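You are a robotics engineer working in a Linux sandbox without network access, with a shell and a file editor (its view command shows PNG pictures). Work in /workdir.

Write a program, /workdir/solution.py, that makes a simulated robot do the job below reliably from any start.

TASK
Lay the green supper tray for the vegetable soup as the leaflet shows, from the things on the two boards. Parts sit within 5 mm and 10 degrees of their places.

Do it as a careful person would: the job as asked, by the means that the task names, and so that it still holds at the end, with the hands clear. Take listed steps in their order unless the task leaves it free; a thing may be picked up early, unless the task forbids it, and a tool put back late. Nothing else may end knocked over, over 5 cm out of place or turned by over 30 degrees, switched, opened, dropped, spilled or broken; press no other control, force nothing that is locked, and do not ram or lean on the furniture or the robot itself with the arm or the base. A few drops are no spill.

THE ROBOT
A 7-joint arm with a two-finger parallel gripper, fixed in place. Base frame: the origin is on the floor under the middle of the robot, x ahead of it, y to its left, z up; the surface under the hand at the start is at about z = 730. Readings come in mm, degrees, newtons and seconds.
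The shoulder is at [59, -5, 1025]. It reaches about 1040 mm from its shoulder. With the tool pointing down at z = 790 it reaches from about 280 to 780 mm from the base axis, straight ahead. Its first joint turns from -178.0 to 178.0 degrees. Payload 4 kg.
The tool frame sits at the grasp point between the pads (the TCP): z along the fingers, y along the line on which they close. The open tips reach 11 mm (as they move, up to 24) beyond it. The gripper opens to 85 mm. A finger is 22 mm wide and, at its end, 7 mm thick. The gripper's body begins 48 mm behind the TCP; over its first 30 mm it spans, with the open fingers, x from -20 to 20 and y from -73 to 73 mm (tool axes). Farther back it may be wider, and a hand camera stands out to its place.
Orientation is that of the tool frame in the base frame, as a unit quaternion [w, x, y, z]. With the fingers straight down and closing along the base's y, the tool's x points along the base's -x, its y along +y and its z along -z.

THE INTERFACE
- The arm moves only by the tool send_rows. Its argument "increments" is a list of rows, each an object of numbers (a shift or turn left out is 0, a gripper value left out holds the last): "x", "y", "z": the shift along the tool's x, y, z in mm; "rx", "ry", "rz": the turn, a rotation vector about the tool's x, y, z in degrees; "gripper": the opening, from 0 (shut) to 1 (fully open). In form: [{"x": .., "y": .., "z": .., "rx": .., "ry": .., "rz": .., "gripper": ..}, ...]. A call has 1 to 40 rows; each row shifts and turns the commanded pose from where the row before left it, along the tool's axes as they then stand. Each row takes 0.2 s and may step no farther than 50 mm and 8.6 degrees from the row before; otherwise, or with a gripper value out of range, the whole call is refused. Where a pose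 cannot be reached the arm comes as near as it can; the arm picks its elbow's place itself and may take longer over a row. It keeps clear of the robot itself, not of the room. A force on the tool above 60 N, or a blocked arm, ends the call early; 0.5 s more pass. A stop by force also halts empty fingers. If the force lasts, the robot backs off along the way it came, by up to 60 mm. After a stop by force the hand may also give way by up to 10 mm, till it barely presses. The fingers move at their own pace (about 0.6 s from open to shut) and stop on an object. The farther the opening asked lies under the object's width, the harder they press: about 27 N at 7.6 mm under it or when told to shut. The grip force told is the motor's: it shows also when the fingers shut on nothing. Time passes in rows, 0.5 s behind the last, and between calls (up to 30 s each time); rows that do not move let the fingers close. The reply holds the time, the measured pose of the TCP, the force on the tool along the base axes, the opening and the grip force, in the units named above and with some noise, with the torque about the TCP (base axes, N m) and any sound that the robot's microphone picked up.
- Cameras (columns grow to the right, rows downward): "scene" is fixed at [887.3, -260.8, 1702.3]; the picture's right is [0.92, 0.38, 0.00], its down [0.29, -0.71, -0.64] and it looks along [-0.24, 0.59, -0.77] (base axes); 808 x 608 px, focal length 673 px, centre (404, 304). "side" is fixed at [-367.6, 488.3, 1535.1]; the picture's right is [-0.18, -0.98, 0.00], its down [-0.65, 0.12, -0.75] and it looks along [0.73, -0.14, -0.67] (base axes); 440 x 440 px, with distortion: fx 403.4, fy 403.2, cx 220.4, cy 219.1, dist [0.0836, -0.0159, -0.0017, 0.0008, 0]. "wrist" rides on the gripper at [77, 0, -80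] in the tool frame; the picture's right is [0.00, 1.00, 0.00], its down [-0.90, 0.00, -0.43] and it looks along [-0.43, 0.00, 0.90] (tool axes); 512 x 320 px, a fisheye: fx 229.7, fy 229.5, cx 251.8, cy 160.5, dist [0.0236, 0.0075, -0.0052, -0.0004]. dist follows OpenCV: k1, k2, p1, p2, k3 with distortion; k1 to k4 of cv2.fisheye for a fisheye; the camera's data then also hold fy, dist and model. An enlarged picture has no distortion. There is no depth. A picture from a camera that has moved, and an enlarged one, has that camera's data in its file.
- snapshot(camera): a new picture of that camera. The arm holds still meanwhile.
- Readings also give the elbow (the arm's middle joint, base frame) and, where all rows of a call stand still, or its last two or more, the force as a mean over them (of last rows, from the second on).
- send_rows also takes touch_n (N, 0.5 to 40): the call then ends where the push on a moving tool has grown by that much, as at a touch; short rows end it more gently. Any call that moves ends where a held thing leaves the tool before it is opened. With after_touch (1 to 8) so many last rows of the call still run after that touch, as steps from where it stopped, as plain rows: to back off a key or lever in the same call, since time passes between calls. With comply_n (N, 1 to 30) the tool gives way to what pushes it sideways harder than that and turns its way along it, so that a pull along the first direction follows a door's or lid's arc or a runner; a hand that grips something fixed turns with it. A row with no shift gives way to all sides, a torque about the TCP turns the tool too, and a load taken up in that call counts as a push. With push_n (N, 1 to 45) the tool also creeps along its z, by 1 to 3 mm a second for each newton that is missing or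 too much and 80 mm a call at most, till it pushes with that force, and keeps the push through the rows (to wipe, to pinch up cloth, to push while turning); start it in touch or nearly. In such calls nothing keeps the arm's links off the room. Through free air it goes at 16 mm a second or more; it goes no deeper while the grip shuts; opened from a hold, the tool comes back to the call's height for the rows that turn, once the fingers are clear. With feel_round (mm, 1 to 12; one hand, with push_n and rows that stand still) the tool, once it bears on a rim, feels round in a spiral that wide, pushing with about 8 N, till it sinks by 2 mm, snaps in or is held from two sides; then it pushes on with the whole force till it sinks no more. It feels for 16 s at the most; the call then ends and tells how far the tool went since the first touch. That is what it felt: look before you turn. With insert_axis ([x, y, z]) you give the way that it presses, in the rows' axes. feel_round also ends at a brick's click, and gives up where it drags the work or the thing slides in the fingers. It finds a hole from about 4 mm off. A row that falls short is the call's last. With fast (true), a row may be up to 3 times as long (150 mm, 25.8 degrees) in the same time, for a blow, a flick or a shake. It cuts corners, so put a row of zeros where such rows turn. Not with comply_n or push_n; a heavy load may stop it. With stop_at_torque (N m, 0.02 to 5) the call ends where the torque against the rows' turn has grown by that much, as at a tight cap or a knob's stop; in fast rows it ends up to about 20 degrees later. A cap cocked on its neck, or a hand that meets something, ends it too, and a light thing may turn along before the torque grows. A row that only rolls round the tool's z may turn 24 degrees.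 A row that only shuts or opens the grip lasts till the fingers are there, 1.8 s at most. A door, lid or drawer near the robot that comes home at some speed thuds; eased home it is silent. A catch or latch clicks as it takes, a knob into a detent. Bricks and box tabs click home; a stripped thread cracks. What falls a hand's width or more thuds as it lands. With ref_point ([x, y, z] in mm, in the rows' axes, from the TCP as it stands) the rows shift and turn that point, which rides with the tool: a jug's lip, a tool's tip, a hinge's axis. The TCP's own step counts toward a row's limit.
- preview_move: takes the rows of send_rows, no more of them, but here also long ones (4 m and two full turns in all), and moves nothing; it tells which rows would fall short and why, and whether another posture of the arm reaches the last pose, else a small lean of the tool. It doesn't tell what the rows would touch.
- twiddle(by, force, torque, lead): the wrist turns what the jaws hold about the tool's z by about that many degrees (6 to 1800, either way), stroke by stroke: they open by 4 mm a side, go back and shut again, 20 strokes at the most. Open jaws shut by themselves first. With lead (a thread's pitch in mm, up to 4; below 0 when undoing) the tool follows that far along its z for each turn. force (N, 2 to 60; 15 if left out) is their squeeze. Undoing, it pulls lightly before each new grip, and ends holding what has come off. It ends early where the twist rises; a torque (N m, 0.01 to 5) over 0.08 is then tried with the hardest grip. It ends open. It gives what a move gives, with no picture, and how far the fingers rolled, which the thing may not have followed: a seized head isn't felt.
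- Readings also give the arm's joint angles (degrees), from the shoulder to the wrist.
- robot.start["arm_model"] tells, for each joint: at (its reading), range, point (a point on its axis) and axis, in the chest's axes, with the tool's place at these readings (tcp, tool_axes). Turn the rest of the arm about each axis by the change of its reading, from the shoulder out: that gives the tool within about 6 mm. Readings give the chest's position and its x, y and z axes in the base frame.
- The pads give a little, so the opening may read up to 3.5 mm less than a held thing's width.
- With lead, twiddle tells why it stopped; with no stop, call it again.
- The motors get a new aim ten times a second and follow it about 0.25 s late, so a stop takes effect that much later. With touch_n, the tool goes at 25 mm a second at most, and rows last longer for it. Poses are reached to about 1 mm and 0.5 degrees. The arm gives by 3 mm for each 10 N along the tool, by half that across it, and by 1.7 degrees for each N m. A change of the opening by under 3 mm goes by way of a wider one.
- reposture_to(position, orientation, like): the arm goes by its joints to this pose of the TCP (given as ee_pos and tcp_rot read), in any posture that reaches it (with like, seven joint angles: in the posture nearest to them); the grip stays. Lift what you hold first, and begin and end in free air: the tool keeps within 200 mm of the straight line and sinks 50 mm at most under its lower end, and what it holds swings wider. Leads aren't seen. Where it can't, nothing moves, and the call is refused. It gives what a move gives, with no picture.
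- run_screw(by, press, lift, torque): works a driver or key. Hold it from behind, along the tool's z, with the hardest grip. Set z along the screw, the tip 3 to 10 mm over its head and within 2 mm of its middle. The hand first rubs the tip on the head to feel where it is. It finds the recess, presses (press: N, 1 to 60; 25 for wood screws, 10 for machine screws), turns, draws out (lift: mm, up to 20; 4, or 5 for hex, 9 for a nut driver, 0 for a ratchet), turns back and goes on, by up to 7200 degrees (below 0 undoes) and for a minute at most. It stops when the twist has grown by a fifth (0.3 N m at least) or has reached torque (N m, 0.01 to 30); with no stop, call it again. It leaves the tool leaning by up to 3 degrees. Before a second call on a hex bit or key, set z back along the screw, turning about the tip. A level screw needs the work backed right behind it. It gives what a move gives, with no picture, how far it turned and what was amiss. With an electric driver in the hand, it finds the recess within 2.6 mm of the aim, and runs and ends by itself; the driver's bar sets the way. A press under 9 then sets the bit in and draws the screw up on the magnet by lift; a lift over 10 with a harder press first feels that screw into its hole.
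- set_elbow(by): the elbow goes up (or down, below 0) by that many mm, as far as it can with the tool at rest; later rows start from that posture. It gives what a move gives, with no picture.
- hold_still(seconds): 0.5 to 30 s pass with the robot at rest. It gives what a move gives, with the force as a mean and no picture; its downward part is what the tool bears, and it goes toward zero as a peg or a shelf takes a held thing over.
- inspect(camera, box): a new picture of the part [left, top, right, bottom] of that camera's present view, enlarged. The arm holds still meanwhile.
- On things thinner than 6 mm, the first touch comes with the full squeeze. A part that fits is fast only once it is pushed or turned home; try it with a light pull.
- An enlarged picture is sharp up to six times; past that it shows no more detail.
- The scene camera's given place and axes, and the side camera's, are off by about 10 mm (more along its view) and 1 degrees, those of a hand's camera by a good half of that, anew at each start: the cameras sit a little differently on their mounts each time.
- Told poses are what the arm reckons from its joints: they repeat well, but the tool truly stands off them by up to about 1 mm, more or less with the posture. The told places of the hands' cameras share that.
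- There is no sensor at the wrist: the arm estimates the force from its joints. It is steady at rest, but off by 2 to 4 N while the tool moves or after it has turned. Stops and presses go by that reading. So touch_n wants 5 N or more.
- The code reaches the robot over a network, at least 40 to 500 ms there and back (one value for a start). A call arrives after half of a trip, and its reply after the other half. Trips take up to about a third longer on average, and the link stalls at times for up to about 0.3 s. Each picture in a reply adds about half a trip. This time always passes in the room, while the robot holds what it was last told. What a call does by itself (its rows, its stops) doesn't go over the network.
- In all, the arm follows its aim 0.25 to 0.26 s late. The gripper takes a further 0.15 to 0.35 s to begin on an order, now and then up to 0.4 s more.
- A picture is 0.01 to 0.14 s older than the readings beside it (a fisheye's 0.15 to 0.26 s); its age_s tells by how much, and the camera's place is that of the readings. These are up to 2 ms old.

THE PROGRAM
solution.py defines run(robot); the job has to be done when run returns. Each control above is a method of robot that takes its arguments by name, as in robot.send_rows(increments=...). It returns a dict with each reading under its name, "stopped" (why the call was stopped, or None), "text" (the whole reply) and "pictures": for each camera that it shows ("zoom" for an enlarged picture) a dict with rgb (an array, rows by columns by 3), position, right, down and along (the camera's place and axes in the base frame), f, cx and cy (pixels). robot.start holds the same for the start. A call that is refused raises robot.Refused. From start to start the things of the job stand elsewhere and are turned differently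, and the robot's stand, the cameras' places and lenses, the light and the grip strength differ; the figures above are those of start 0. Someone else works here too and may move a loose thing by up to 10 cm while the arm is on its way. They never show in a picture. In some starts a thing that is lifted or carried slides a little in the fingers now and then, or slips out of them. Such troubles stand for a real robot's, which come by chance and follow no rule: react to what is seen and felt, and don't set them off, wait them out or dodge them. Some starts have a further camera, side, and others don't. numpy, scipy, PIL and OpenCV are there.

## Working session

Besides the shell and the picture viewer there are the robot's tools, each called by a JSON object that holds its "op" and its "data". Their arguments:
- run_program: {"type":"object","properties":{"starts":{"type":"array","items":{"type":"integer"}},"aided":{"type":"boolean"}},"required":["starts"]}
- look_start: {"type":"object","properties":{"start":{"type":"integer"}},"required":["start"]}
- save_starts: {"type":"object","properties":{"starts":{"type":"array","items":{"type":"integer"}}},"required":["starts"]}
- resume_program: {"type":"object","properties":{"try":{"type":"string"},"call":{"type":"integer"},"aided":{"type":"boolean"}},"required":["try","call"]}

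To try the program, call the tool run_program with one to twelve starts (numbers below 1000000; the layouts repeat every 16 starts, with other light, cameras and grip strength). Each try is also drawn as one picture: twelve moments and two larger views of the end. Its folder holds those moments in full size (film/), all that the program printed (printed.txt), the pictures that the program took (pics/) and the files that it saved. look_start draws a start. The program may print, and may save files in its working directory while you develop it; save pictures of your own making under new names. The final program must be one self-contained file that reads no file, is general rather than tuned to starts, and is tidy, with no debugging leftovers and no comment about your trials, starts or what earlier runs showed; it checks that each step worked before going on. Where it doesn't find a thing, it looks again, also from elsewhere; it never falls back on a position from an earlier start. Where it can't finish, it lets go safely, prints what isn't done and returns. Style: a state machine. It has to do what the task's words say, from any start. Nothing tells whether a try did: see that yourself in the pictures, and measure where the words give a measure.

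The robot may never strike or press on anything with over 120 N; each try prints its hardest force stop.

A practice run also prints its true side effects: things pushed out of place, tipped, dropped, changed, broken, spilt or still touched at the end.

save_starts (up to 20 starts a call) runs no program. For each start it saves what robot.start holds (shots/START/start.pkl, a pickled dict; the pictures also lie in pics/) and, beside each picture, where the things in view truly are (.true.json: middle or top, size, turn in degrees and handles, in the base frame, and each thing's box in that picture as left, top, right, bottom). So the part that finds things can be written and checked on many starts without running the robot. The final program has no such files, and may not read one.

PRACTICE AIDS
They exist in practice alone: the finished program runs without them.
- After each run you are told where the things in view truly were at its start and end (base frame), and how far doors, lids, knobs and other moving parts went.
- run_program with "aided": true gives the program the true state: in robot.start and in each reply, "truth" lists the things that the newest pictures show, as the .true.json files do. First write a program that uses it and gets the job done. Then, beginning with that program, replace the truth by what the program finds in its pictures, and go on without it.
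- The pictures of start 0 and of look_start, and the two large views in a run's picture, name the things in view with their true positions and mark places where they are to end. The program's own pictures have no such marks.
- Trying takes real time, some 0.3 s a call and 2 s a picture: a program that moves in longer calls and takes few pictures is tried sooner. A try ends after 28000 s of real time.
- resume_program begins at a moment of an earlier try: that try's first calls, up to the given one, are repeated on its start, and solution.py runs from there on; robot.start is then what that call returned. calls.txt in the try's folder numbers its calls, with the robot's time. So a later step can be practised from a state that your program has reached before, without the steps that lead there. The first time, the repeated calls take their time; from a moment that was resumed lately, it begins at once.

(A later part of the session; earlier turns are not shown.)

```bash
cd /workdir && cat src/e_models.py src/f_table.py
```

```text
# ---------------------------------------------------------------- the things of the job

TRAY_FLOOR, BOARD_TOP, HOLE_FLOOR, SAUCER_WELL, RACK_FLOOR = 3.4, 9.0, 8.0, 4.0, 4.8
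HOLES = {"olive oil cruet": (-73, 19.0), "salt pot": (-24, 16.5), "pepper pot": (24, 16.5),
         "almond oil cruet": (73, 19.0)}
RACK_PITCH = 25.5
BOARD_SLOTS = [(78, -85), (78, -49), (78, -13)]


def pot_solid(colour):
    return Solid(lathe([(15.4, 0), (15.5, 48.5), (12.5, 57.8), (7.5, 59.9), (0.5, 61)], colour, 28))


def cruet_solid(glass, label, cap):
    profile = [(18, 0), (18, 34), (18, 61.5), (18, 70.5), (9.5, 90), (9.5, 101.7), (10.8, 101.7), (10.8, 116)]
    return Solid(lathe(profile, ["any", "any", label, glass, glass, glass, cap, cap, cap], 28))


def tray_solid():
    profile = [(5, 0), (0, 15), (1.5, 15.4), (5, 8), (8, 4.8), (12, TRAY_FLOOR)]
    return Solid(loft([rounded(319.4 - 2 * inset, 213.6 - 2 * inset, 24.3 - inset, z) for inset, z in profile], "tray"))


def board_solid(slots):
    ribs = [box((x - 30, y + side - 2.5, BOARD_TOP), (x + 30, y + side + 2.5, 24.8), "wood")
            for x, y in slots for side in (-9.8, 9.8)]
    return Solid(loft([rounded(279.5, 214.6, 12.5, z) for z in (0, BOARD_TOP - 0.5)], "wood"), *ribs)


def block_solid():
    return Solid(box((-99.8, -26.8, 0), (99.8, 26.8, 25.6), "walnut"),
                 marks=[circle(radius, 25.6) + (x, 0, 0) for x, radius in HOLES.values()])


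def saucer_solid():
    profile = [(33, 0), (36, 1.5), (50, 9), (61, 16.8), (60, 17.9), (48, 10.5), (34, SAUCER_WELL)]
    return Solid(lathe(profile, "yellow", 48))


def bowl_solid():
    outside = [(25, 0), (25, 6), (36.1, 12), (42.6, 20), (47.4, 30), (50.4, 42), (52, 54), (49, 54.2)]
    inside = [(47.4, 42), (44.4, 30), (39.5, 21), (32, 13), (20, 8)]
    return Solid(lathe(outside + inside, ["any"] * 4 + ["yellow"] * 4 + ["white"] * 6, 48))


def rack_solid():
    section = [(-5.9, 3.6), (5.9, 3.6), (5.9, 24.4), (2.2, 30.5), (-2.2, 30.5), (-5.9, 24.4)]
    fins = [loft([[(x, place * RACK_PITCH + y, z) for y, z in section] for x in (-25.6, 25.6)], "white")
            for place in (-1.5, -0.5, 0.5, 1.5)]
    return Solid(box((-26.7, -45, 0), (26.7, 45, RACK_FLOOR), "white"), *fins)


def toast_solid():
    side = [(45.6, 0), (45, 34), (47, 44), (43.5, 50), (36, 54), (20, 56)]
    outline = side + [(0, 57.4)] + [(-x, z) for x, z in side[::-1]]
    return Solid(loft([[(x, y, z) for x, z in outline] for y in (-5.3, 5.3)], "toast"))


def spoon_solid():
    """The spoon as it lies, handle towards +x: place, half width, rim and keel of each section."""
    sections = [(-61, 3.3, 26, 22), (-58, 8.4, 25.4, 16), (-53, 13.5, 22.7, 9), (-43, 17.8, 18.8, 5),
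                (-33, 18.5, 13.8, 2.5), (-22, 16.3, 10.6, 0.5), (-10, 12.3, 8, 1), (2, 9.1, 7, 2), (15, 7.2, 6.9, 2),
                (35, 6.8, 6.6, 1.4), (55, 6.8, 5.8, 0.5), (61, 5.2, 4.5, 0.5), (63.7, 2.5, 3.7, 1.5)]
    return Solid(loft([[(x, half * np.cos(a), rim - (rim - keel) * np.sin(a)) for a in np.linspace(0, np.pi, 7)]
                       for x, half, rim, keel in sections], "yellow"))



class Grip(typing.NamedTuple):
    """A way to hold a thing: the tool's pose in the thing's frame, and the finger gaps that go with it."""
    pose: np.ndarray
    width: float
    opening: float
    release: float
    run_up: float
    cost: float


def grips(spots, leans, width, opening, release, run_up, depth=0.0, side=np.eye(4)):
    """Grips at each spot (x, y, z, cost), which comes to lie depth behind the tips; either way round, at each lean."""
    return [Grip(frame(spot) @ side @ tool_pose((0, 0, 0), yaw, (0, lean)) @ frame((0, 0, depth - tip_reach(width))),
                 width, opening, release, run_up, cost + (lean / 40) ** 2)
            for *spot, cost in spots for yaw in (0, 180) for lean in leans]


def level_grips(spots, leans, *gaps, side=np.eye(4)):
    """Grips whose lowest pad corners come down to the spots."""
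    return [grip for lean in leans for grip in
            grips([(x, y, z + 11 * abs(np.sin(np.radians(lean))), cost) for x, y, z, cost in spots], [lean], *gaps,
                  side=side)]


class Thing:
    """Something on the table. It looks the same when turned by its period; a round one has period 0."""

    def __init__(self, name, solid, period, holds=(), support=None, place=None, sunk=0.0, may_lie=False):
        self.name, self.solid, self.period, self.grips = name, solid, period, holds
        self.support, self.place, self.sunk, self.may_lie = support, place, sunk, may_lie
        self.pose = None

    @property
    def centre(self):
        return apply(self.pose, self.solid.centre)

    @property
    def goal(self):
        return self.support.pose @ self.place

    @property
    def turns(self):
        """The turns about its axis that leave it looking the same."""
        return np.array([flat(0, 0, 0, yaw) for yaw in range(0, 360, self.period or 10)])

    def attitudes(self, fallen):
        """The ways in which it may rest on level ground at the origin."""
        rests = [flat(0, 0, 0, yaw) for yaw in range(0, self.period or 1, 10)]
        if fallen and self.may_lie:
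            lying = frame((0, 0, self.solid.high[1]), (90, 0, 0)) @ frame(-self.solid.centre)
            rests += [flat(0, 0, 0, yaw) @ lying for yaw in range(0, 360, 12)]
        return np.array(rests)

    def nearest_turn(self, pose, model):
        """The look-alike of a pose that is most like the model pose."""
        if self.period:
            return min(pose @ self.turns, key=lambda turned: difference(turned, model)[1])
        return pose @ flat(0, 0, 0, bearing((inverse(pose) @ model)[:3, 0]))

    def offset_between(self, own, pose):
        """How far (mm) and by what angle (degrees) one of its poses is off another."""
        own = self.nearest_turn(own, pose)
        marks = [(0, 0, 0), self.solid.centre]
        return np.linalg.norm(apply(own, marks) - apply(pose, marks), axis=1).max(), difference(own, pose)[1]


def supper_things():
    """The tray, the two boards, and the parts in the order of the leaflet with their places."""
    leans, steep, crosswise = range(-45, 46, 15), range(-60, 61, 15), flat(0, 0, 0, 90)
    tray = Thing("tray", tray_solid(), 180)
    boards = [Thing("board", board_solid([]), 180) for _ in range(2)]
    block_spots = [(x, 0, 12.5, (x / 45) ** 2) for x in range(-60, 61, 15)]
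    block = Thing("cruet block", block_solid(), 180, level_grips(block_spots, leans, 54, 68, 61, 32),
                  tray, flat(0, 67, TRAY_FLOOR))
    pot_grips = grips([(0, 0, 37, 0), (0, 0, 44, 0.7)], leans, 31, 45, 39, 55, 11)
    pot_grips += grips([(0, 0, 40, 1.5)], steep, 31, 45, 39, 50, 5)
    cruet_grips = grips([(0, 0, 65, 0)], leans, 36, 50, 44, 80, 11) + grips([(0, 0, 60, 1.5)], steep, 36, 50, 44, 75, 5)
    shakers = [Thing(name, solid, 0, holds, block, flat(HOLES[name][0], 0, HOLE_FLOOR), 18, may_lie=True)
               for name, solid, holds in [("salt pot", pot_solid("white"), pot_grips),
                                          ("pepper pot", pot_solid("black"), pot_grips),
                                          ("olive oil cruet", cruet_solid("green", "blue", "red"), cruet_grips),
                                          ("almond oil cruet", cruet_solid("oil", "purple", "white"), cruet_grips)]]
    saucer_grips = grips([(0, -52.5, 12.2, 0)], [0], 4, 12, 10, 32, side=frame(turn=(50, 0, 0)))
    saucer_grips += grips([(0, -53.5, 13.2, 1)], [-20, 0, 20], 4, 12, 10, 32, side=frame(turn=(46, 0, 0)))
    saucer = Thing("saucer", saucer_solid(), 0, saucer_grips, tray, flat(-83, -31, TRAY_FLOOR))
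    bowl_grips = grips([(0, -47.5, 36, 0)], leans, 4, 20, 13, 38, side=frame(turn=(10, 0, 0)))
    bowl = Thing("bowl", bowl_solid(), 0, bowl_grips, saucer, flat(0, 0, SAUCER_WELL))
    rack_spots = [(0, 0, 6, 0), (0, 0, 12, 0.5), (0, RACK_PITCH, 6, 1), (0, -RACK_PITCH, 6, 1)]
    rack = Thing("toast rack", rack_solid(), 180, level_grips(rack_spots, leans, 53, 68, 61, 42, side=crosswise),
                 tray, flat(98, -31, TRAY_FLOOR))
    toast_spots = [(x, 0, z, abs(x) / 20 + cost) for x in (-18, 0, 18) for z, cost in ((36, 0), (43, 0.5), (50.5, 2))]
    toasts = [Thing("toast", toast_solid(), 180, level_grips(toast_spots, leans, 11, 20, 15, 36),
                    rack, flat(0, slot * RACK_PITCH, RACK_FLOOR), 26, may_lie=True) for slot in (1, -1, 0)]
    spoon_spots = [(12, 0, 1.2, 0), (28, 0, 1.2, 0.7)]
    spoon = Thing("spoon", spoon_solid(), 360, level_grips(spoon_spots, (-12, 0, 12), 14, 28, 21, 30),
                  tray, flat(13.3, -38, TRAY_FLOOR, -90))
    return tray, boards, [block, *shakers, saucer, bowl, rack, *toasts, spoon]

# ---------------------------------------------------------------- what is known of the table

STRIP_DEPTH, STRIP_LENGTH = 165.0, 545.0
SURE = 0.3
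SETTLED = (1.5, 1.5, 0.4, 0.3, 0.3, 1.5)
LOOSE = (3.0, 3.0, 3.0, 4.0, 4.0, 4.0)
ROUGH = (6.0, 6.0, 4.0, 6.0, 6.0, 6.0)


class Relief:
    """The height of things over the table, in a square round a point."""

    BANDS = np.r_[0:16:1, 16:64:2, 64:148:4]

    def __init__(self, things, centre, half, cell, table_z):
        self.corner, self.cell = np.array([centre[0] - half, centre[1] - half, table_z]), cell
        self.heights = np.zeros((int(2 * half / cell) + 1,) * 2, np.float32)
        for thing in things:
            i, j, z = self.cells(apply(thing.pose, thing.solid.cloud))
            np.maximum.at(self.heights, (i, j), z)
        self.heights[[0, -1]] = self.heights[:, [0, -1]] = 0
        self.heights = cv2.morphologyEx(self.heights, cv2.MORPH_CLOSE, np.ones((3, 3)))

    def cells(self, points):
        local = points - self.corner
        i, j = np.moveaxis(np.rint(local[..., :2] / self.cell).astype(int).clip(0, len(self.heights) - 1), -1, 0)
        return i, j, local[..., 2].astype(np.float32)

    def widen(self, margin):
        size = 2 * round(margin / self.cell) + 1
        self.heights = cv2.dilate(self.heights, cv2.getStructuringElement(cv2.MORPH_ELLIPSE, (size, size)))

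    def depth(self, points):
        """How far points lie under the relief."""
        i, j, z = self.cells(points)
        return self.heights[i, j] - z

    def distances(self):
        return np.array([cv2.distanceTransform((self.heights < band + 0.5).astype(np.uint8), cv2.DIST_L2, 5)
                         for band in self.BANDS]).clip(0, 100) * self.cell

    def room(self, points):
        """The level distance of points from anything higher than they are; their depth, negated, when inside."""
        i, j, z = self.cells(points)
        band = np.searchsorted(self.BANDS, z).clip(0, len(self.BANDS) - 1)
        depth = self.heights[i, j] - z
        return np.where(depth > 0, -depth, self.distances[band, i, j] - self.cell / 2)


class Table:
    """Where the things stand, as far as pictures have shown."""

    def __init__(self, height):
        self.z = height
        self.tray, self.boards, self.parts = supper_things()
        self.things = [self.tray, *self.boards, *self.parts]
        self.strip = None

    def known(self, *but):
        return [thing for thing in self.things if thing.pose is not None and thing not in but]

    def relief(self, centre, half, cell, *but):
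        near = [thing for thing in self.known(*but)
                if abs(thing.centre - centre)[:2].max() < half + thing.solid.radius]
        return Relief(near, centre, half, cell, self.z)

    def outskirts(self, points):
        """How far points lie beyond the strip of tray and boards, and how high other things may stand there."""
        x, y, _ = np.moveaxis(apply(inverse(self.strip), points), -1, 0)
        beyond = np.maximum(y - STRIP_DEPTH, np.minimum(abs(x) - STRIP_LENGTH, y + 60))
        return beyond, self.z + (beyond > 0) * (65 + 0.4 * beyond + 1.4 * (y - 290).clip(0)).clip(0, 320)

    def fit(self, thing, guess, views, spread, pivot=None):
        """Fits a thing to the six views that show it best."""
        centre = apply(guess, thing.solid.centre)
        ball = centre + thing.solid.radius * grid(*[(-0.4, 0, 0.4)] * 3)
        bodies = [(other.solid, other.pose) for other in self.known(thing)
                  if np.linalg.norm(other.centre - centre) < 300]

        def worth(view):
            shown = view.shows(view.project(ball)) & ~hidden(ball, view, view.bodies)
            return shown.mean() * view.scale_at(centre) ** 0.5 * (1.5 if view.camera.on_hand else 1.0)

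        return fit(thing.solid, guess, sorted(views, key=worth)[-6:], bodies, spread, pivot)

    def fit_resting(self, thing, guess, views, spread):
        """Fits a thing, and takes it to rest level unless the pictures say otherwise."""
        free = self.fit(thing, guess, views, spread)
        if free.merit < SURE / 3:
            return free
        if thing.offset_between(free.pose, guess)[0] > 4:
            free = self.fit(thing, free.pose, views, LOOSE)
        levels = [self.z] + ([self.z + BOARD_TOP, self.z + TRAY_FLOOR] if thing.support else [])
        if thing.support and thing.support.pose is not None and np.hypot(*(thing.goal - free.pose)[:2, 3]) < 20:
            levels = [thing.goal[2, 3]]
        x, y, z = free.pose[:3, 3]
        level = min(levels, key=lambda height: abs(height - z))
        if tilt_of(free.pose) > 7 or (abs(level - z) > 4 and thing.support):
            return free
        upright = flat(x, y, level, bearing(free.pose[:3, 0]))
        resting = self.fit(thing, upright, views, SETTLED)
        return resting if resting.merit > 0.88 * free.merit or not thing.support else free

    def crowds(self, thing, pose):
        """Whether a thing at this pose would stand where another of its sort is known to be."""
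        points = apply(pose, thing.solid.cloud[::40])
        for other in self.known(thing, thing.support):
            local = apply(inverse(other.pose), points)
            within = ((local > other.solid.low - 4) & (local < other.solid.high + 4)).all(1)
            if bool(other.support) == bool(thing.support) and within.mean() > 0.5:
                return True
        return False

    def search(self, thing, views, region, half, fallen=False):
        """The best sighting of a thing in a region."""
        levels = (4, 20) if fallen else (4,)
        guesses = proposals(thing.solid, thing.attitudes(fallen), views, region, half, levels)
        guesses = [guess for guess in guesses[:30] if not self.crowds(thing, guess)][:8]
        sightings = [self.fit_resting(thing, guess, views, ROUGH) for guess in guesses]
        return sorted(sightings, key=lambda sighting: -sighting.merit)
```

```bash
cd /workdir && cat src/g_arm.py exp/survey.py off.py det3.py col1.py build.sh dev.py
```

```text
# ---------------------------------------------------------------- the arm

UPPER_ARM, FOREARM, WRIST_TO_TCP = 420.8, 314.4, 309.5


class Arm:
    """Moves the tool to absolute poses and keeps the latest readings."""

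    def __init__(self, robot):
        self.robot = robot
        self.shoulder = np.add(robot.start["chest position"], robot.start["arm_model"]["point"][1])
        self.note(robot.start)
        self.aim = self.tool.copy()

    def note(self, reading):
        self.reading = reading
        w, x, y, z = reading["tcp_rot"]
        self.tool = frame(reading["ee_pos"], Rotation.from_quat([x, y, z, w]).as_rotvec(degrees=True))
        self.gap = float(np.clip(reading["finger_gap"], 0, FULL_GAP))
        self.elbow = np.array(reading["elbow"], float)
        self.force = np.array(reading.get("mean force", reading["contact_force"]), float)

    def bodies(self, camera):
        """The parts of the robot that may stand in a camera's way."""
        if camera.on_hand:
            return [(fingers_solid(round(self.gap)), self.tool)]
        wrist = apply(self.tool, (0, 0, -WRIST_TO_TCP))
        links = boxes_solid([bar(self.shoulder, self.elbow, 50, 50), bar(self.elbow, wrist, 50, 50)])
        return [(hand_solid(round(self.gap)), self.tool), (links, np.eye(4))]

    def posture(self, poses):
        """With the elbow at its highest: shoulder-to-wrist distance, wrist bend, wrist roll, elbow."""
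        line = poses[..., :3, 3] - WRIST_TO_TCP * poses[..., :3, 2] - self.shoulder
        stretch, way = np.linalg.norm(line, axis=-1, keepdims=True), unit(line)
        along = (UPPER_ARM ** 2 - FOREARM ** 2 + stretch ** 2) / (2 * stretch)
        elbow = along * way + np.sqrt(np.maximum(UPPER_ARM ** 2 - along ** 2, 0)) * unit(UP - way[..., 2:] * way)
        forearm = ((line - elbow)[..., None] * poses[..., :3, :3]).sum(-2)
        return stretch[..., 0], angle_between(forearm, UP), bearing(forearm), self.shoulder + elbow

    def strain(self, poses):
        """Zero for an easy pose, one at the edge of what the arm can do."""
        stretch, bend, roll, _ = self.posture(poses)
        return np.max([(stretch - 670) / 50, (400 - stretch) / 70, (40 - bend) / 22, (bend - 95) / 15,
                       (abs(roll) - 120) / 35], axis=0).clip(0)

    def path(self, start, goal, step=40.0):
        """Poses along the straight line to a goal, turning the way that the wrist's roll allows."""
        (yaw, lean), (goal_yaw, goal_lean) = yaw_and_lean(start), yaw_and_lean(goal)
        here, there = start[:3, 3], goal[:3, 3]
        roll = self.posture(start)[2]
        if difference(start, self.tool)[1] < 10:
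            roll = self.reading["joint angles"][6] + wrap(roll - self.reading["joint angles"][6])
        sweep = wrap(bearing(there - self.shoulder) - bearing(here - self.shoulder))
        turn = self.posture(goal)[2] - roll + sweep
        turn += wrap(goal_yaw - yaw - turn)
        angle = np.hypot(turn, np.linalg.norm(goal_lean - lean))
        count = int(np.ceil(max(np.linalg.norm(there - here) / step, angle / min(7.0, step / 4), 1)))
        return [tool_pose(here + (there - here) * t, yaw + turn * t, lean + (goal_lean - lean) * t)
                for t in np.arange(1, count + 1) / count]

    def follow(self, poses, gap=None, **options):
        """Sends the tool through poses; returns why it stopped on the way, or None."""
        for first in range(0, len(poses), 40):
            line = [self.aim] + poses[first:first + 40]
            rows = []
            for before, after in zip(line, line[1:]):
                change = inverse(before) @ after
                row = dict(zip(("x", "y", "z", "rx", "ry", "rz"), map(float, [*change[:3, 3], *rotation_of(change)])))
                rows.append(row if gap is None else dict(row, gripper=float(np.clip(gap / FULL_GAP, 0, 1))))
            self.note(self.robot.send_rows(increments=rows, **options))
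            if self.reading["stopped"] or "push_n" in options:
                self.aim = self.tool.copy()
                return self.reading["stopped"]
            self.aim = line[-1]
            distance, angle = difference(self.aim, self.tool)
            self.trust_reading(1.0 if distance > 6 or angle > 4 else 0.25)
        return None

    def trust_reading(self, share):
        error = inverse(self.aim) @ self.tool
        self.aim = self.aim @ frame(share * error[:3, 3], share * rotation_of(error))

    def move(self, goal, step=40.0, gap=None, **options):
        return self.follow(self.path(self.aim, goal, step), gap, **options)

    def settle(self, goal, within=0.6):
        """Moves to a pose and works off what the joints' friction leaves of the way."""
        for attempt in range(4):
            stopped = self.move(goal)
            if stopped or np.linalg.norm((self.tool - goal)[:2, 3]) < within * (1 + attempt / 4):
                return stopped
            self.trust_reading(0.4)
        return None

    def set_gap(self, gap):
        self.follow([self.aim] * 2, gap)

    def raise_elbow(self):
        """Brings the elbow back up where it has drifted to one side."""
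        sag = self.posture(self.tool)[3][2] - self.elbow[2]
        if sag > 20:
            self.note(self.robot.set_elbow(by=float(min(sag, 300))))


import pickle
SIGHT=unit([-0.24,0,0.97])
ATT=np.array([tool_pose((0,0,0),yaw,(a,b)) for yaw,a,b in grid(range(0,360,15),range(-30,31,10),range(-40,51,10))])
def vantage(arm,cam,target,distance,direction,roll,floor):
    P=ATT.copy(); sight=P[:,:3,:3]@SIGHT
    P[:,:3,3]=target-distance*sight-P[:,:3,:3]@cam.mount[:3,3]
    cost=angle_between(sight,direction)/10+abs(arm.posture(P)[2]-roll)/40+4*arm.strain(P)**2+np.maximum(floor-P[:,2,3],0)/10+(180-tilt_of(P))/60
    return P[cost.argmin()]
def run(robot):
    arm=Arm(robot); cams={n:Camera(n,p,arm.tool) for n,p in robot.start['pictures'].items()}; views=[]
    t=[t for t in robot.start['truth'] if 'tray' in t['name']][0]; F=flat(*t['centre'][:2],730,t['yaw'])
    def zoom(n,c,r,tag):
        b=cams[n].box(c,r,arm.tool) if n in cams else None
        if b is None: return
        z=dict(robot.inspect(camera=n,box=b)['pictures']['zoom']); z.update(cam=n,tool=arm.tool.copy(),gap=arm.gap,elbow=arm.elbow,tag=tag,joints=arm.reading['joint angles']); z['jpg']=cv2.imencode('.png',z.pop('rgb'))[1]; views.append(z)
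    sg=np.sign(arm.reading['joint angles'][6]); R,M,L=(360,40),(0,0),(-370,30)
    worst=0; best={}
    def blocked(n,c):
        eye=cams[n].mount[:3,3]; P=c+grid(range(-180,181,60),range(-150,151,60),[0])@F[:3,:3].T
        W=apply(arm.tool,(0,0,-309.5)); J=np.concatenate([np.linspace(a,b,12) for a,b in ((arm.shoulder,arm.elbow),(arm.elbow,W),(W,arm.tool[:3,3]))])
        return (np.linalg.norm(np.cross(unit(P-eye)[:,None],J-eye),axis=2).min(1)<70).mean()
    for c,d,az,sl,roll,fixed in [(M,400,90,10,115*sg,[]),(R,400,0,25,70*sg,[L]),(R,400,110,28,0,[]),(R,380,200,12,-50*sg,[]),(M,340,180,30,-110*sg,[]),(L,380,180,25,-60*sg,[R,M]),(L,380,60,20,30*sg,[])]:
        c=apply(F,(*c,0)); G=vantage(arm,cams['wrist'],c,d,heading(az+t['yaw'])*np.sin(np.radians(sl))-UP*np.cos(np.radians(sl)),roll,730+200)
        arm.move(G); arm.raise_elbow(); worst=max(worst,difference(G,arm.tool)[0]); zoom('wrist',c,270,'survey')
        for f in (R,M,L):
            for n in set(cams)-{'wrist'}:
                b=blocked(n,apply(F,(*f,0)))
                if b<best.get((n,f),.45)-.15: best[n,f]=b; zoom(n,apply(F,(*f,0)),240,'survey')
    print(round(worst,1),[round(b,2) for b in map(float,best.values())])
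    pickle.dump(dict(views=views,start=robot.start),open('views.pkl','wb'))
# offline access to survey datasets
from dev import *
import os,time,types,tr as TR
for f in sorted(glob.glob('/workdir/src/[a-i]_*.py')):
    if '0.py' not in f: exec(compile(open(f).read(),f,'exec'))
class FakeRobot:
    def __init__(s,start): s.start=start
def survey(s,recal=False):
    d=os.path.basename(glob.glob(f'/workdir/runs/0[01]?_start{s}')[0]); D=load(d); arm=Arm(FakeRobot(D['start']))
    cams={n:Camera(n,p,arm.tool) for n,p in D['start']['pictures'].items()}; V=[]
    for v in D['views']:
        arm.tool,arm.gap,arm.elbow=v['tool'],v['gap'],v['elbow']; c=cams[v['cam']]; V.append(View(v,c,v['tool'],arm.bodies(c)))
    T=TR.truth(s%16); f=f'/workdir/runs/{d}/cal.pkl'
    if recal or not os.path.exists(f):
        t=time.time(); z,sc=calibrate(V,np.array(T['green supper tray']['centre']),730.)
        print(s,len(V),'z',round(z,2),'scatter',round(sc,2),'wrist',np.round(np.r_[cams['wrist'].correction[:3,3],rotation_of(cams['wrist'].correction)],1),round(time.time()-t,1),flush=True)
        pickle.dump(dict(z=z,cams={k:c.correction for k,c in cams.items()},own=[v.own for v in V]),open(f,'wb'))
    C=pickle.load(open(f,'rb'))
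    for k in cams: cams[k].correction=C['cams'][k]
    for v,o in zip(V,C['own']): v.own=o
    for c in cams.values(): c.white=cloth_white([v.rgb for v in V if v.camera is c])
    return V,T,C['z'],arm
def draw(v,solid,pose,bodies=(),im=None,col=(0,255,255),n=400):
    im=v.rgb.copy() if im is None else im
    for p in v.project(contour(solid,pose,v,list(bodies),n)[0]): cv2.circle(im,(int(round(p[0]*4)),int(round(p[1]*4))),3,col,-1,cv2.LINE_AA,2)
    return im
def crop(v,im,c,r,n=300):
    p=v.project(c); k=v.scale_at(c)*r; M=np.array([[n/2/k,0,n/2-p[0]*n/2/k],[0,n/2/k,n/2-p[1]*n/2/k]]); return cv2.warpAffine(im,M,(n,n))
if __name__=='__main__':
    for s in range(16,32): survey(s,True)
from col1 import *
import off
NAME={'tray':'green supper tray','saucer':'yellow saucer','bowl':'yellow bowl','spoon':'yellow spoon'}
def err(t,pose,P):
    ks=[k for k in P if k.startswith({'toast':'toast half'}.get(t.name,NAME.get(t.name,t.name)))]
    c=lambda p: apply(p,t.solid.centre); k=min(ks,key=lambda k:np.linalg.norm(c(P[k][1])-c(pose)))
    return c(pose)-c(P[k][1]),wrap(bearing(pose[:3,0])-bearing(P[k][1][:3,0]),t.period or .01),P[k][2]
out={}
for s in map(int,sys.argv[1:]):
    V,T,z,arm=survey(s); P=truthposes(T); F=P['green supper tray'][1]; tb=Table(z); t0=time.time(); F=flat(*F[:2,3],z,bearing(F[:3,0])); sec={}
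    for t in tb.things:
        r=tb.search(t,V,F@flat(0,50),(560,230))
        if r: t.pose=r[0].pose
        sec[t]=max([x.merit for x in r if np.linalg.norm(err(t,x.pose,P)[0])>12]+[0])
    for i,t in enumerate(tb.things):
        r=tb.fit_resting(t,t.pose,V,LOOSE); t.pose=r.pose; d,y,tl=err(t,t.pose,P)
        out.setdefault((i,t.name),[]).append(f"{np.hypot(*d[:2]):.0f},{abs(y):.0f},{abs(tilt_of(t.pose)-tl):.0f} {100*r.merit:.0f}/{100*sec[t]:.0f}")
    pickle.dump([t.pose for t in tb.things],open(f'/tmp/poses{s}.pkl','wb'))
out[(0,'time')]=[f'{time.time()-t0:.0f}']
for k in out: print(k[1][:6].ljust(6),'|'.join(x.ljust(12) for x in out[k]))
from off import *
SOL={'green supper tray':tray_solid(),'cruet block':block_solid(),'olive oil cruet':cruet_solid('green','blue','red'),'almond oil cruet':cruet_solid('oil','purple','white'),'salt pot':pot_solid('white'),'pepper pot':pot_solid('black'),'yellow saucer':saucer_solid(),'yellow bowl':bowl_solid(),'toast rack':rack_solid(),'yellow spoon':spoon_solid()}
for i in range(3): SOL[f'toast half{i}']=toast_solid()
def truthposes(T):
    out={}
    for k,t in T.items():
        if k in SOL:
            foot=9 if t['centre'][2]-t['size'][2]/2>735 or 'spoon' in k else 0
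            out[k]=(SOL[k],flat(*t['centre'][:2],730+foot,t['yaw']),t['tilt'] if 'spoon' not in k else 0)
    out['boardR']=(board_solid(BOARD_SLOTS),raised(out['toast half1'][1],-9)@flat(-78,49),0)
    out['boardL']=(board_solid([]),raised(out['yellow spoon'][1],-9)@flat(57,68),0)
    return out
#!/bin/bash
cd /workdir; cat "$@" > solution.py; python3 -m py_compile solution.py && wc -l solution.py
import pickle,cv2,numpy as np,sys,glob
from mont import mont
def load(d):
    D=pickle.load(open(f'/workdir/runs/{d}/views.pkl','rb'))
    for v in D['views']: v['rgb']=cv2.imdecode(v['jpg'],1)
    return D
def sq(im,n=384):
    h,w=im.shape[:2]; k=n/max(h,w); return cv2.resize(im,None,fx=k,fy=k,interpolation=cv2.INTER_AREA)
def save(name,ims,cols,n=None):
    cv2.imwrite('/workdir/viz/'+name+'.png',mont([(sq(i,n) if n else i)[:,:,::-1] for i in ims],cols))
```

View /workdir/start0/pics/000_scene.png

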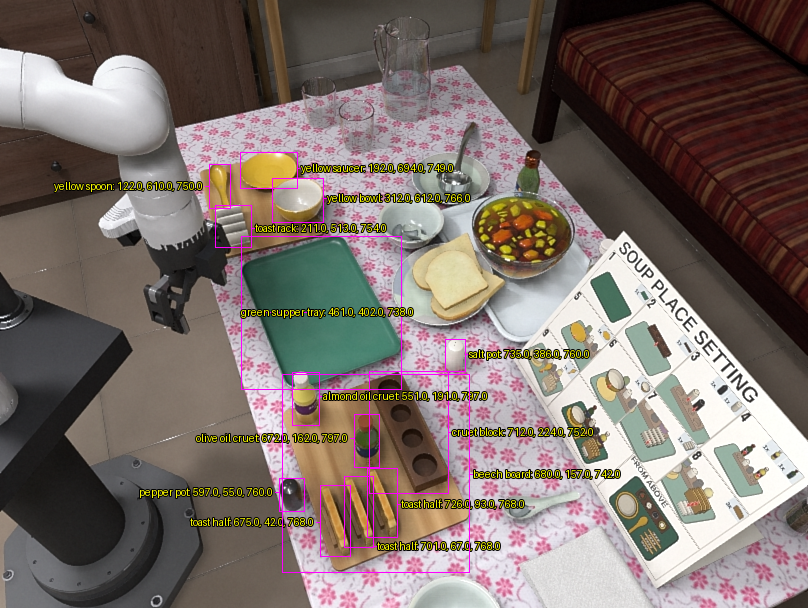

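View /workdir/viz/leaf.png

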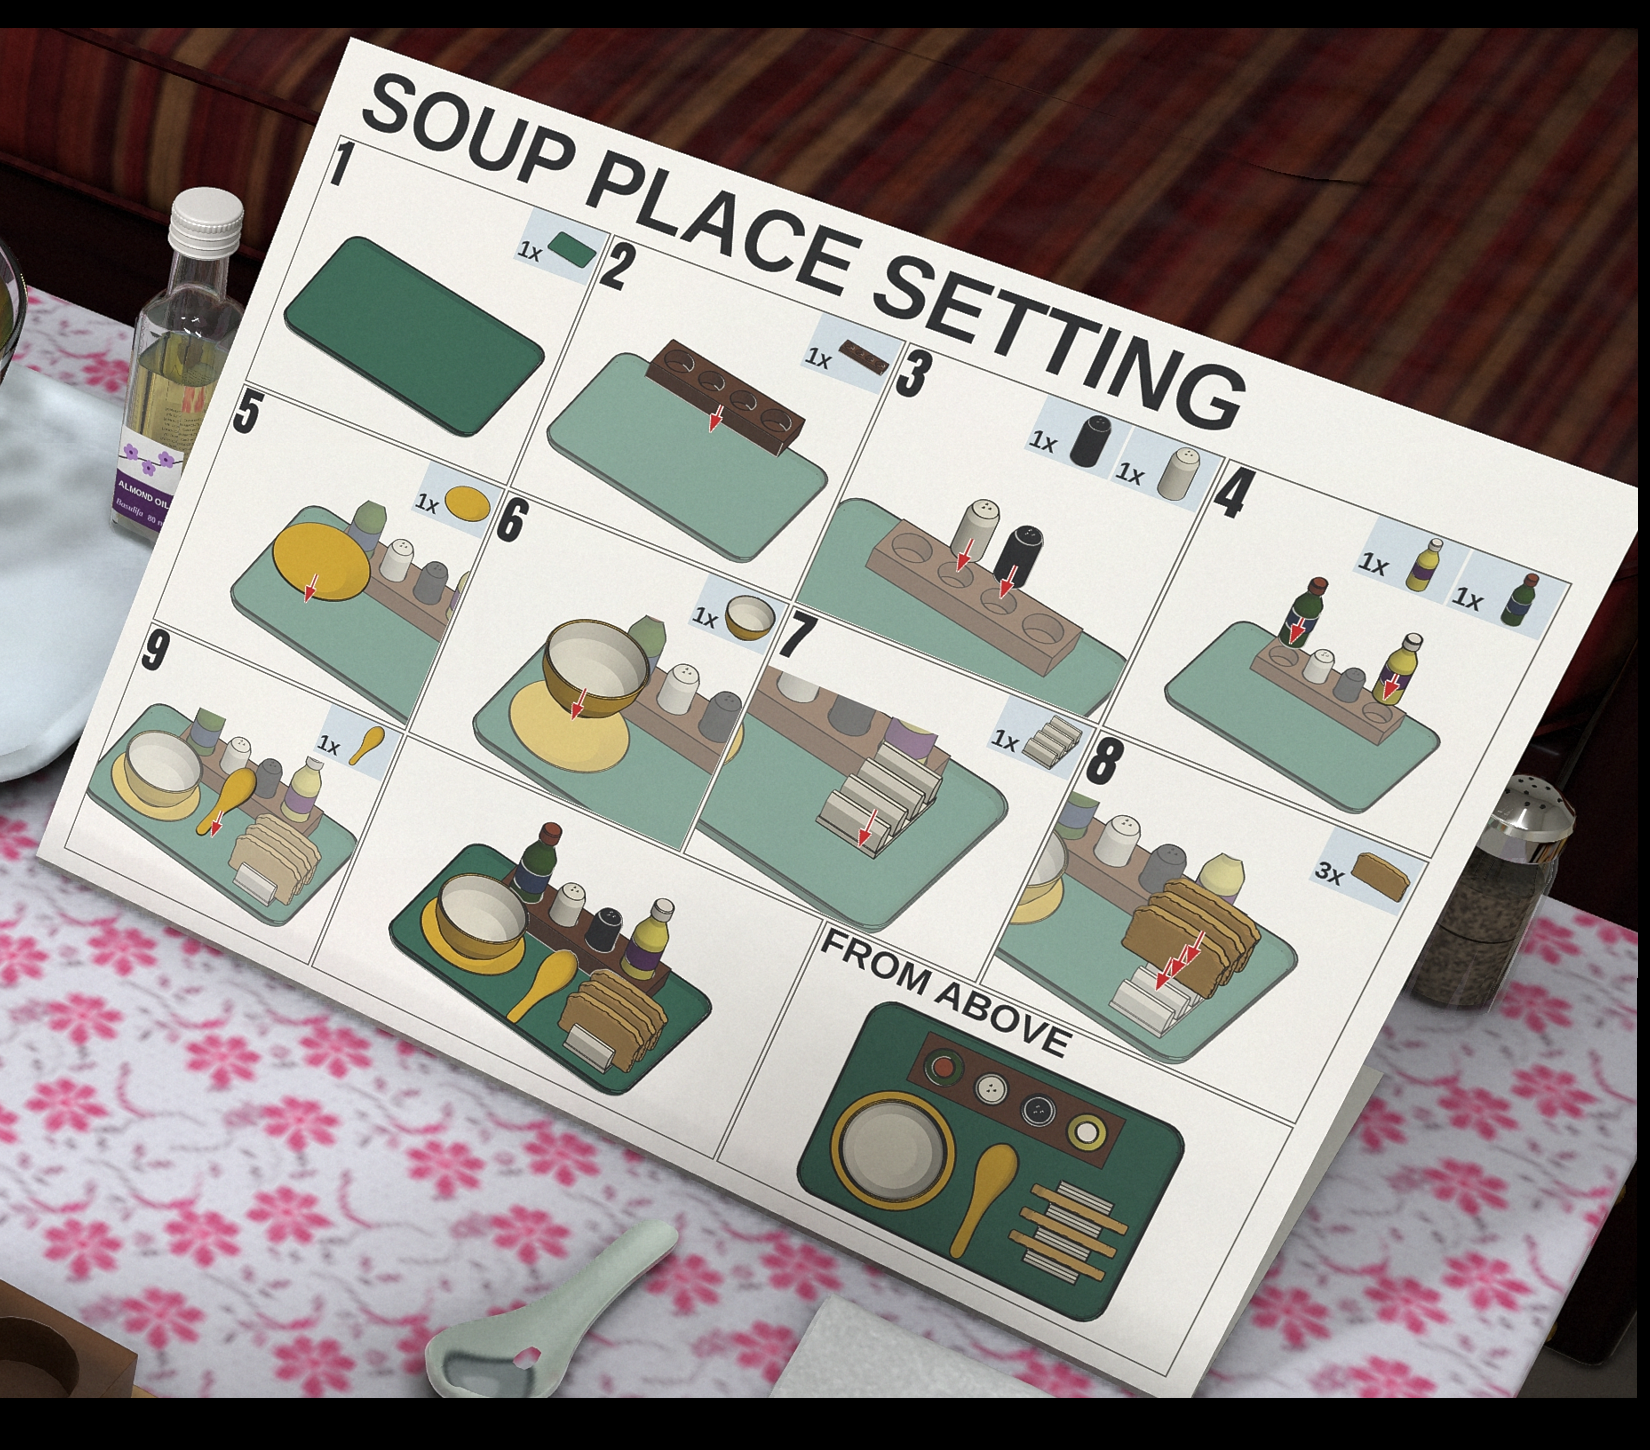

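```bash
cd /workdir && cat exp/mech.py tr.py; ls runs; ls runs/008_start0; cat shots/0/pics/*scene.true.json | head -c 1500; ls shots
```

```text
import pickle
LOG=open('log.txt','w')
def log(*a): print(*a,file=LOG,flush=True)
class A2(Arm):
    def follow(s,poses,gap=None,**o):
        st=Arm.follow(s,poses,gap,**o); r=s.reading
        log('  f',len(poses),r['time'],'err',np.round(s.tool[:3,3]-poses[-1][:3,3],1),np.round(rotation_of(inverse(poses[-1])@s.tool),1),'F',r['contact_force'],'gap',r['finger_gap'],r['grasp_force'],'j7',r['joint angles'][6],o or '',(st or '')[:60],' / '.join(l for l in r['text'].split('\n') if ':' not in l[:32] and 'joints allow' not in l or l.startswith('sound') or l.startswith('heard')))
        return st
def run(robot):
    a=A2(robot); z0=Arm0(robot); T=things(robot.start); tr=T['green supper tray']; F=flat(*tr['centre'][:2],730,tr['yaw'])
    def pics(tag,c,rad):
        z0.take(a.reading); z0.zoom('wrist',c,rad,tag); z0.zoom('scene',c,rad,tag); z0.zoom('side',c,rad,tag)
    def travel(G):
        h=lambda P: raised(P,max(0,960-P[2,3]))
        a.move(h(a.aim)); a.move(h(G)); a.raise_elbow(); a.move(G)
    def tpose(k):
        t=T[k]; foot=9 if t['centre'][2]-t['size'][2]/2>735 or 'spoon' in k else 0
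        return flat(*t['centre'][:2],730+foot,t['yaw'])
    def grasp(tip,yaw,lean,gap): return tool_pose(tip,yaw,lean)@frame((0,0,-tip_reach(gap)))
    def job(k,P,Q,G,opening,rel,ins=False,back=40,under=0):
        log(k,'strain',round(a.strain(P@G),2),round(a.strain(Q@G),2))
        a.set_gap(opening); pre=P@G@frame((0,0,-back)); travel(pre); a.settle(P@G@frame((0,0,-8))); a.move(P@G,step=5,touch_n=8); a.set_gap(under)
        c=np.array([0,0,T[k]['size'][2]/2]); rad=max(T[k]['size'])*.62
        pics(k+' shut',apply(P,c),rad)
        a.move(raised(P@G,40),step=15); travel(raised(Q@G,45)); pics(k+' held',apply(raised(Q,45),c),rad)
        a.settle(raised(Q@G,ins or 8)); st=a.move(raised(Q@G,-3),step=4,touch_n=6); log('   short',round(a.tool[2,3]-(Q@G)[2,3],1))
        if ins and a.tool[2,3]-(Q@G)[2,3]>6:
            a.follow([a.aim]*3,push_n=8,feel_round=4); log(a.reading['text']); log('   short',round(a.tool[2,3]-(Q@G)[2,3],1))
        pics(k+' down',apply(Q,c),rad); a.set_gap(rel); a.move(a.aim@frame((0,0,-back)),step=15); a.move(raised(a.aim,100)); pics(k+' end',apply(Q,c),rad)
        t=[t for t in z0.views[-2]['truth'] if t['name']==T[k]['name']]
        for t in t: log('   RESULT',k,np.round(apply(inverse(F),t['centre']),1),t['yaw']-tr['yaw'],t['tilt'])
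    B=F@flat(0,67,3.4)
    job('cruet block',tpose('cruet block'),B,grasp((0,0,12),0,(0,0),54),70,61)
    def rnd(k,yaw=0): P=tpose(k); return flat(*P[:3,3],tr['yaw']+yaw)
    job('salt pot',rnd('salt pot'),B@flat(-24,0,8),grasp((0,0,27),0,(0,0),31),47,39,22)
    job('pepper pot',rnd('pepper pot'),B@flat(24,0,8),grasp((0,0,27),0,(0,0),31),47,39,22)
    job('olive oil cruet',rnd('olive oil cruet',90),B@flat(-73,0,8,90),grasp((0,0,52),0,(0,0),36),50,44,22,70)
    job('almond oil cruet',rnd('almond oil cruet'),B@flat(73,0,8),grasp((0,0,52),0,(0,0),36),50,44,22,70)
    S=F@flat(-83,-31,3.4)
    Gs=grasp((0,-52.5,12.2),0,(50,0),2)
    if Gs[1,2]<0: Gs=grasp((0,-52.5,12.2),0,(-50,0),2)
    job('yellow saucer',rnd('yellow saucer',60),S@flat(0,0,0,60),Gs,12,10,back=25)
    Gb=grasp((0,-47.5,36),0,(10,0),3)
    if Gb[1,2]<0: Gb=grasp((0,-47.5,36),0,(-10,0),3)
    job('yellow bowl',rnd('yellow bowl',60),S@flat(0,0,4,60),Gb,20,12,back=35)
    R=F@flat(98,-31,3.4)
    job('toast rack',tpose('toast rack'),R,grasp((0,0,8),90,(0,0),51),70,60)
    for k,y in (('toast half1',0),('toast half0',-25.5),('toast half2',25.5)):
        job(k,tpose(k),R@flat(0,y,4.8),grasp((0,0,49),0,(0,0),11),21,15,30,back=25)
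    job('yellow spoon',tpose('yellow spoon'),F@flat(13.3,-38,3.4,-90),grasp((15,0,1.5),180,(0,0),14),32,22)
    z0.save()
import json,glob,pickle,numpy as np
def truth(s):
    out={}
    for f in sorted(glob.glob(f'/workdir/shots/{s}/pics/*.true.json')):
        for t in json.load(open(f))['things']:
            k=t['name']
            if 'size' not in t: continue
            if k in('toast half','beech board'):
                ex=[kk for kk in out if kk.startswith(k) and out[kk]['centre']==t['centre']]
                if ex: continue
                k+=str(sum(kk.startswith(k) for kk in out))
            out.setdefault(k,t)
    return out
def start(s): return pickle.load(open(f'/workdir/shots/{s}/start.pkl','rb'))
if __name__=='__main__':
  sizes={}
  for s in range(16):
    T=truth(s); d=start(s)
    tr=T['green supper tray']; a=np.radians(T['toast half0']['yaw']); R=np.array([[np.cos(a),np.sin(a)],[-np.sin(a),np.cos(a)]])
    print(s,'tray',tr['centre'],tr['yaw'],'toastyaw',T['toast half0']['yaw'],'robot in tray fr',np.round(R@-np.array(tr['centre'][:2])),'side' in d['pictures'])
    for k,t in T.items(): sizes.setdefault(k,set()).add(tuple(t['size']))
    print('    ','|'.join(f"{k.replace('yellow ','').replace(' oil cruet','').replace('toast half','t').replace('beech ','').replace('cruet ','').replace('toast ','')[:6]} {np.round(R@(np.array(t['centre'][:2])-tr['centre'][:2])).astype(int).tolist()} z{t['centre'][2]-t['size'][2]/2-730:.0f} {(t['yaw']-T['toast half0']['yaw']+180)%360-180:.0f}"+(f" T{t['tilt']}" if t['tilt'] else '') for k,t in T.items() if k not in('green supper tray','toast half0','toast half2') and 'soup' not in k))
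  print(sizes)
002_start0
003_start1
003_start3
004_start9
005_start0
006_start1
006_start4
007_start4
008_start0
009_start16
009_start17
010_start18
010_start19
010_start20
010_start21
010_start22
010_start23
010_start24
010_start25
010_start26
010_start27
010_start28
010_start29
011_start30
011_start31
calls.txt
film
film.png
log.txt
pics
printed.txt
solution.py
views.pkl
{"time_s": 0.0, "things": [{"name": "green supper tray", "centre": [461.0, 402.0, 738.0], "size": [320.0, 215.0, 16.0], "yaw": -43.0, "tilt": 0, "foot_top_z": [730.0, 746.0], "box": [241, 236, 401, 389]}, {"name": "cruet block", "centre": [712.0, 224.0, 752.0], "size": [200.0, 54.0, 26.0], "yaw": -45.0, "tilt": 0, "foot_top_z": [739.0, 765.0], "box": [369, 371, 448, 493]}, {"name": "olive oil cruet", "centre": [672.0, 162.0, 797.0], "size": [36.0, 36.0, 116.0], "yaw": 30.0, "tilt": 0, "foot_top_z": [739.0, 855.0], "box": [354, 414, 379, 467]}, {"name": "salt pot", "centre": [735.0, 386.0, 760.0], "size": [31.0, 31.0, 61.0], "yaw": -116.0, "tilt": 0, "foot_top_z": [730.0, 791.0], "box": [445, 339, 465, 371]}, {"name": "pepper pot", "centre": [597.0, 55.0, 760.0], "size": [31.0, 31.0, 61.0], "yaw": 72.0, "tilt": 0, "foot_top_z": [730.0, 791.0], "box": [279, 478, 304, 511]}, {"name": "almond oil cruet", "centre": [551.0, 191.0, 797.0], "size": [36.0, 36.0, 116.0], "yaw": -171.0, "tilt": 0, "foot_top_z": [739.0, 855.0], "box": [292, 372, 319, 425]}, {"name": "yellow saucer", "centre": [192.0, 694.0, 749.0], "size": [122.0, 122.0, 20.0], "yaw": -48.0, "tilt": 0, "foot_top_z": [739.0, 759.0], "box": [240, 152, 297, 188]}, {"name": "yellow bowl", "centre": [312.0, 612.0, 766.0], "size": [104.0, 104.0, 54.0], "yaw": -43.0, "tilt": 0, "foot_top_z": [739.0, 793.0], "box": [272, 178, 323, 222]}, {"name": "toast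 rack", "centre": [211.0, 513.0, 754.0], "size": [54.0, 90.0, 31.0], "yaw": 40
1
10
11
12
13
14
15
2
3
4
5
6
7
8
9
```

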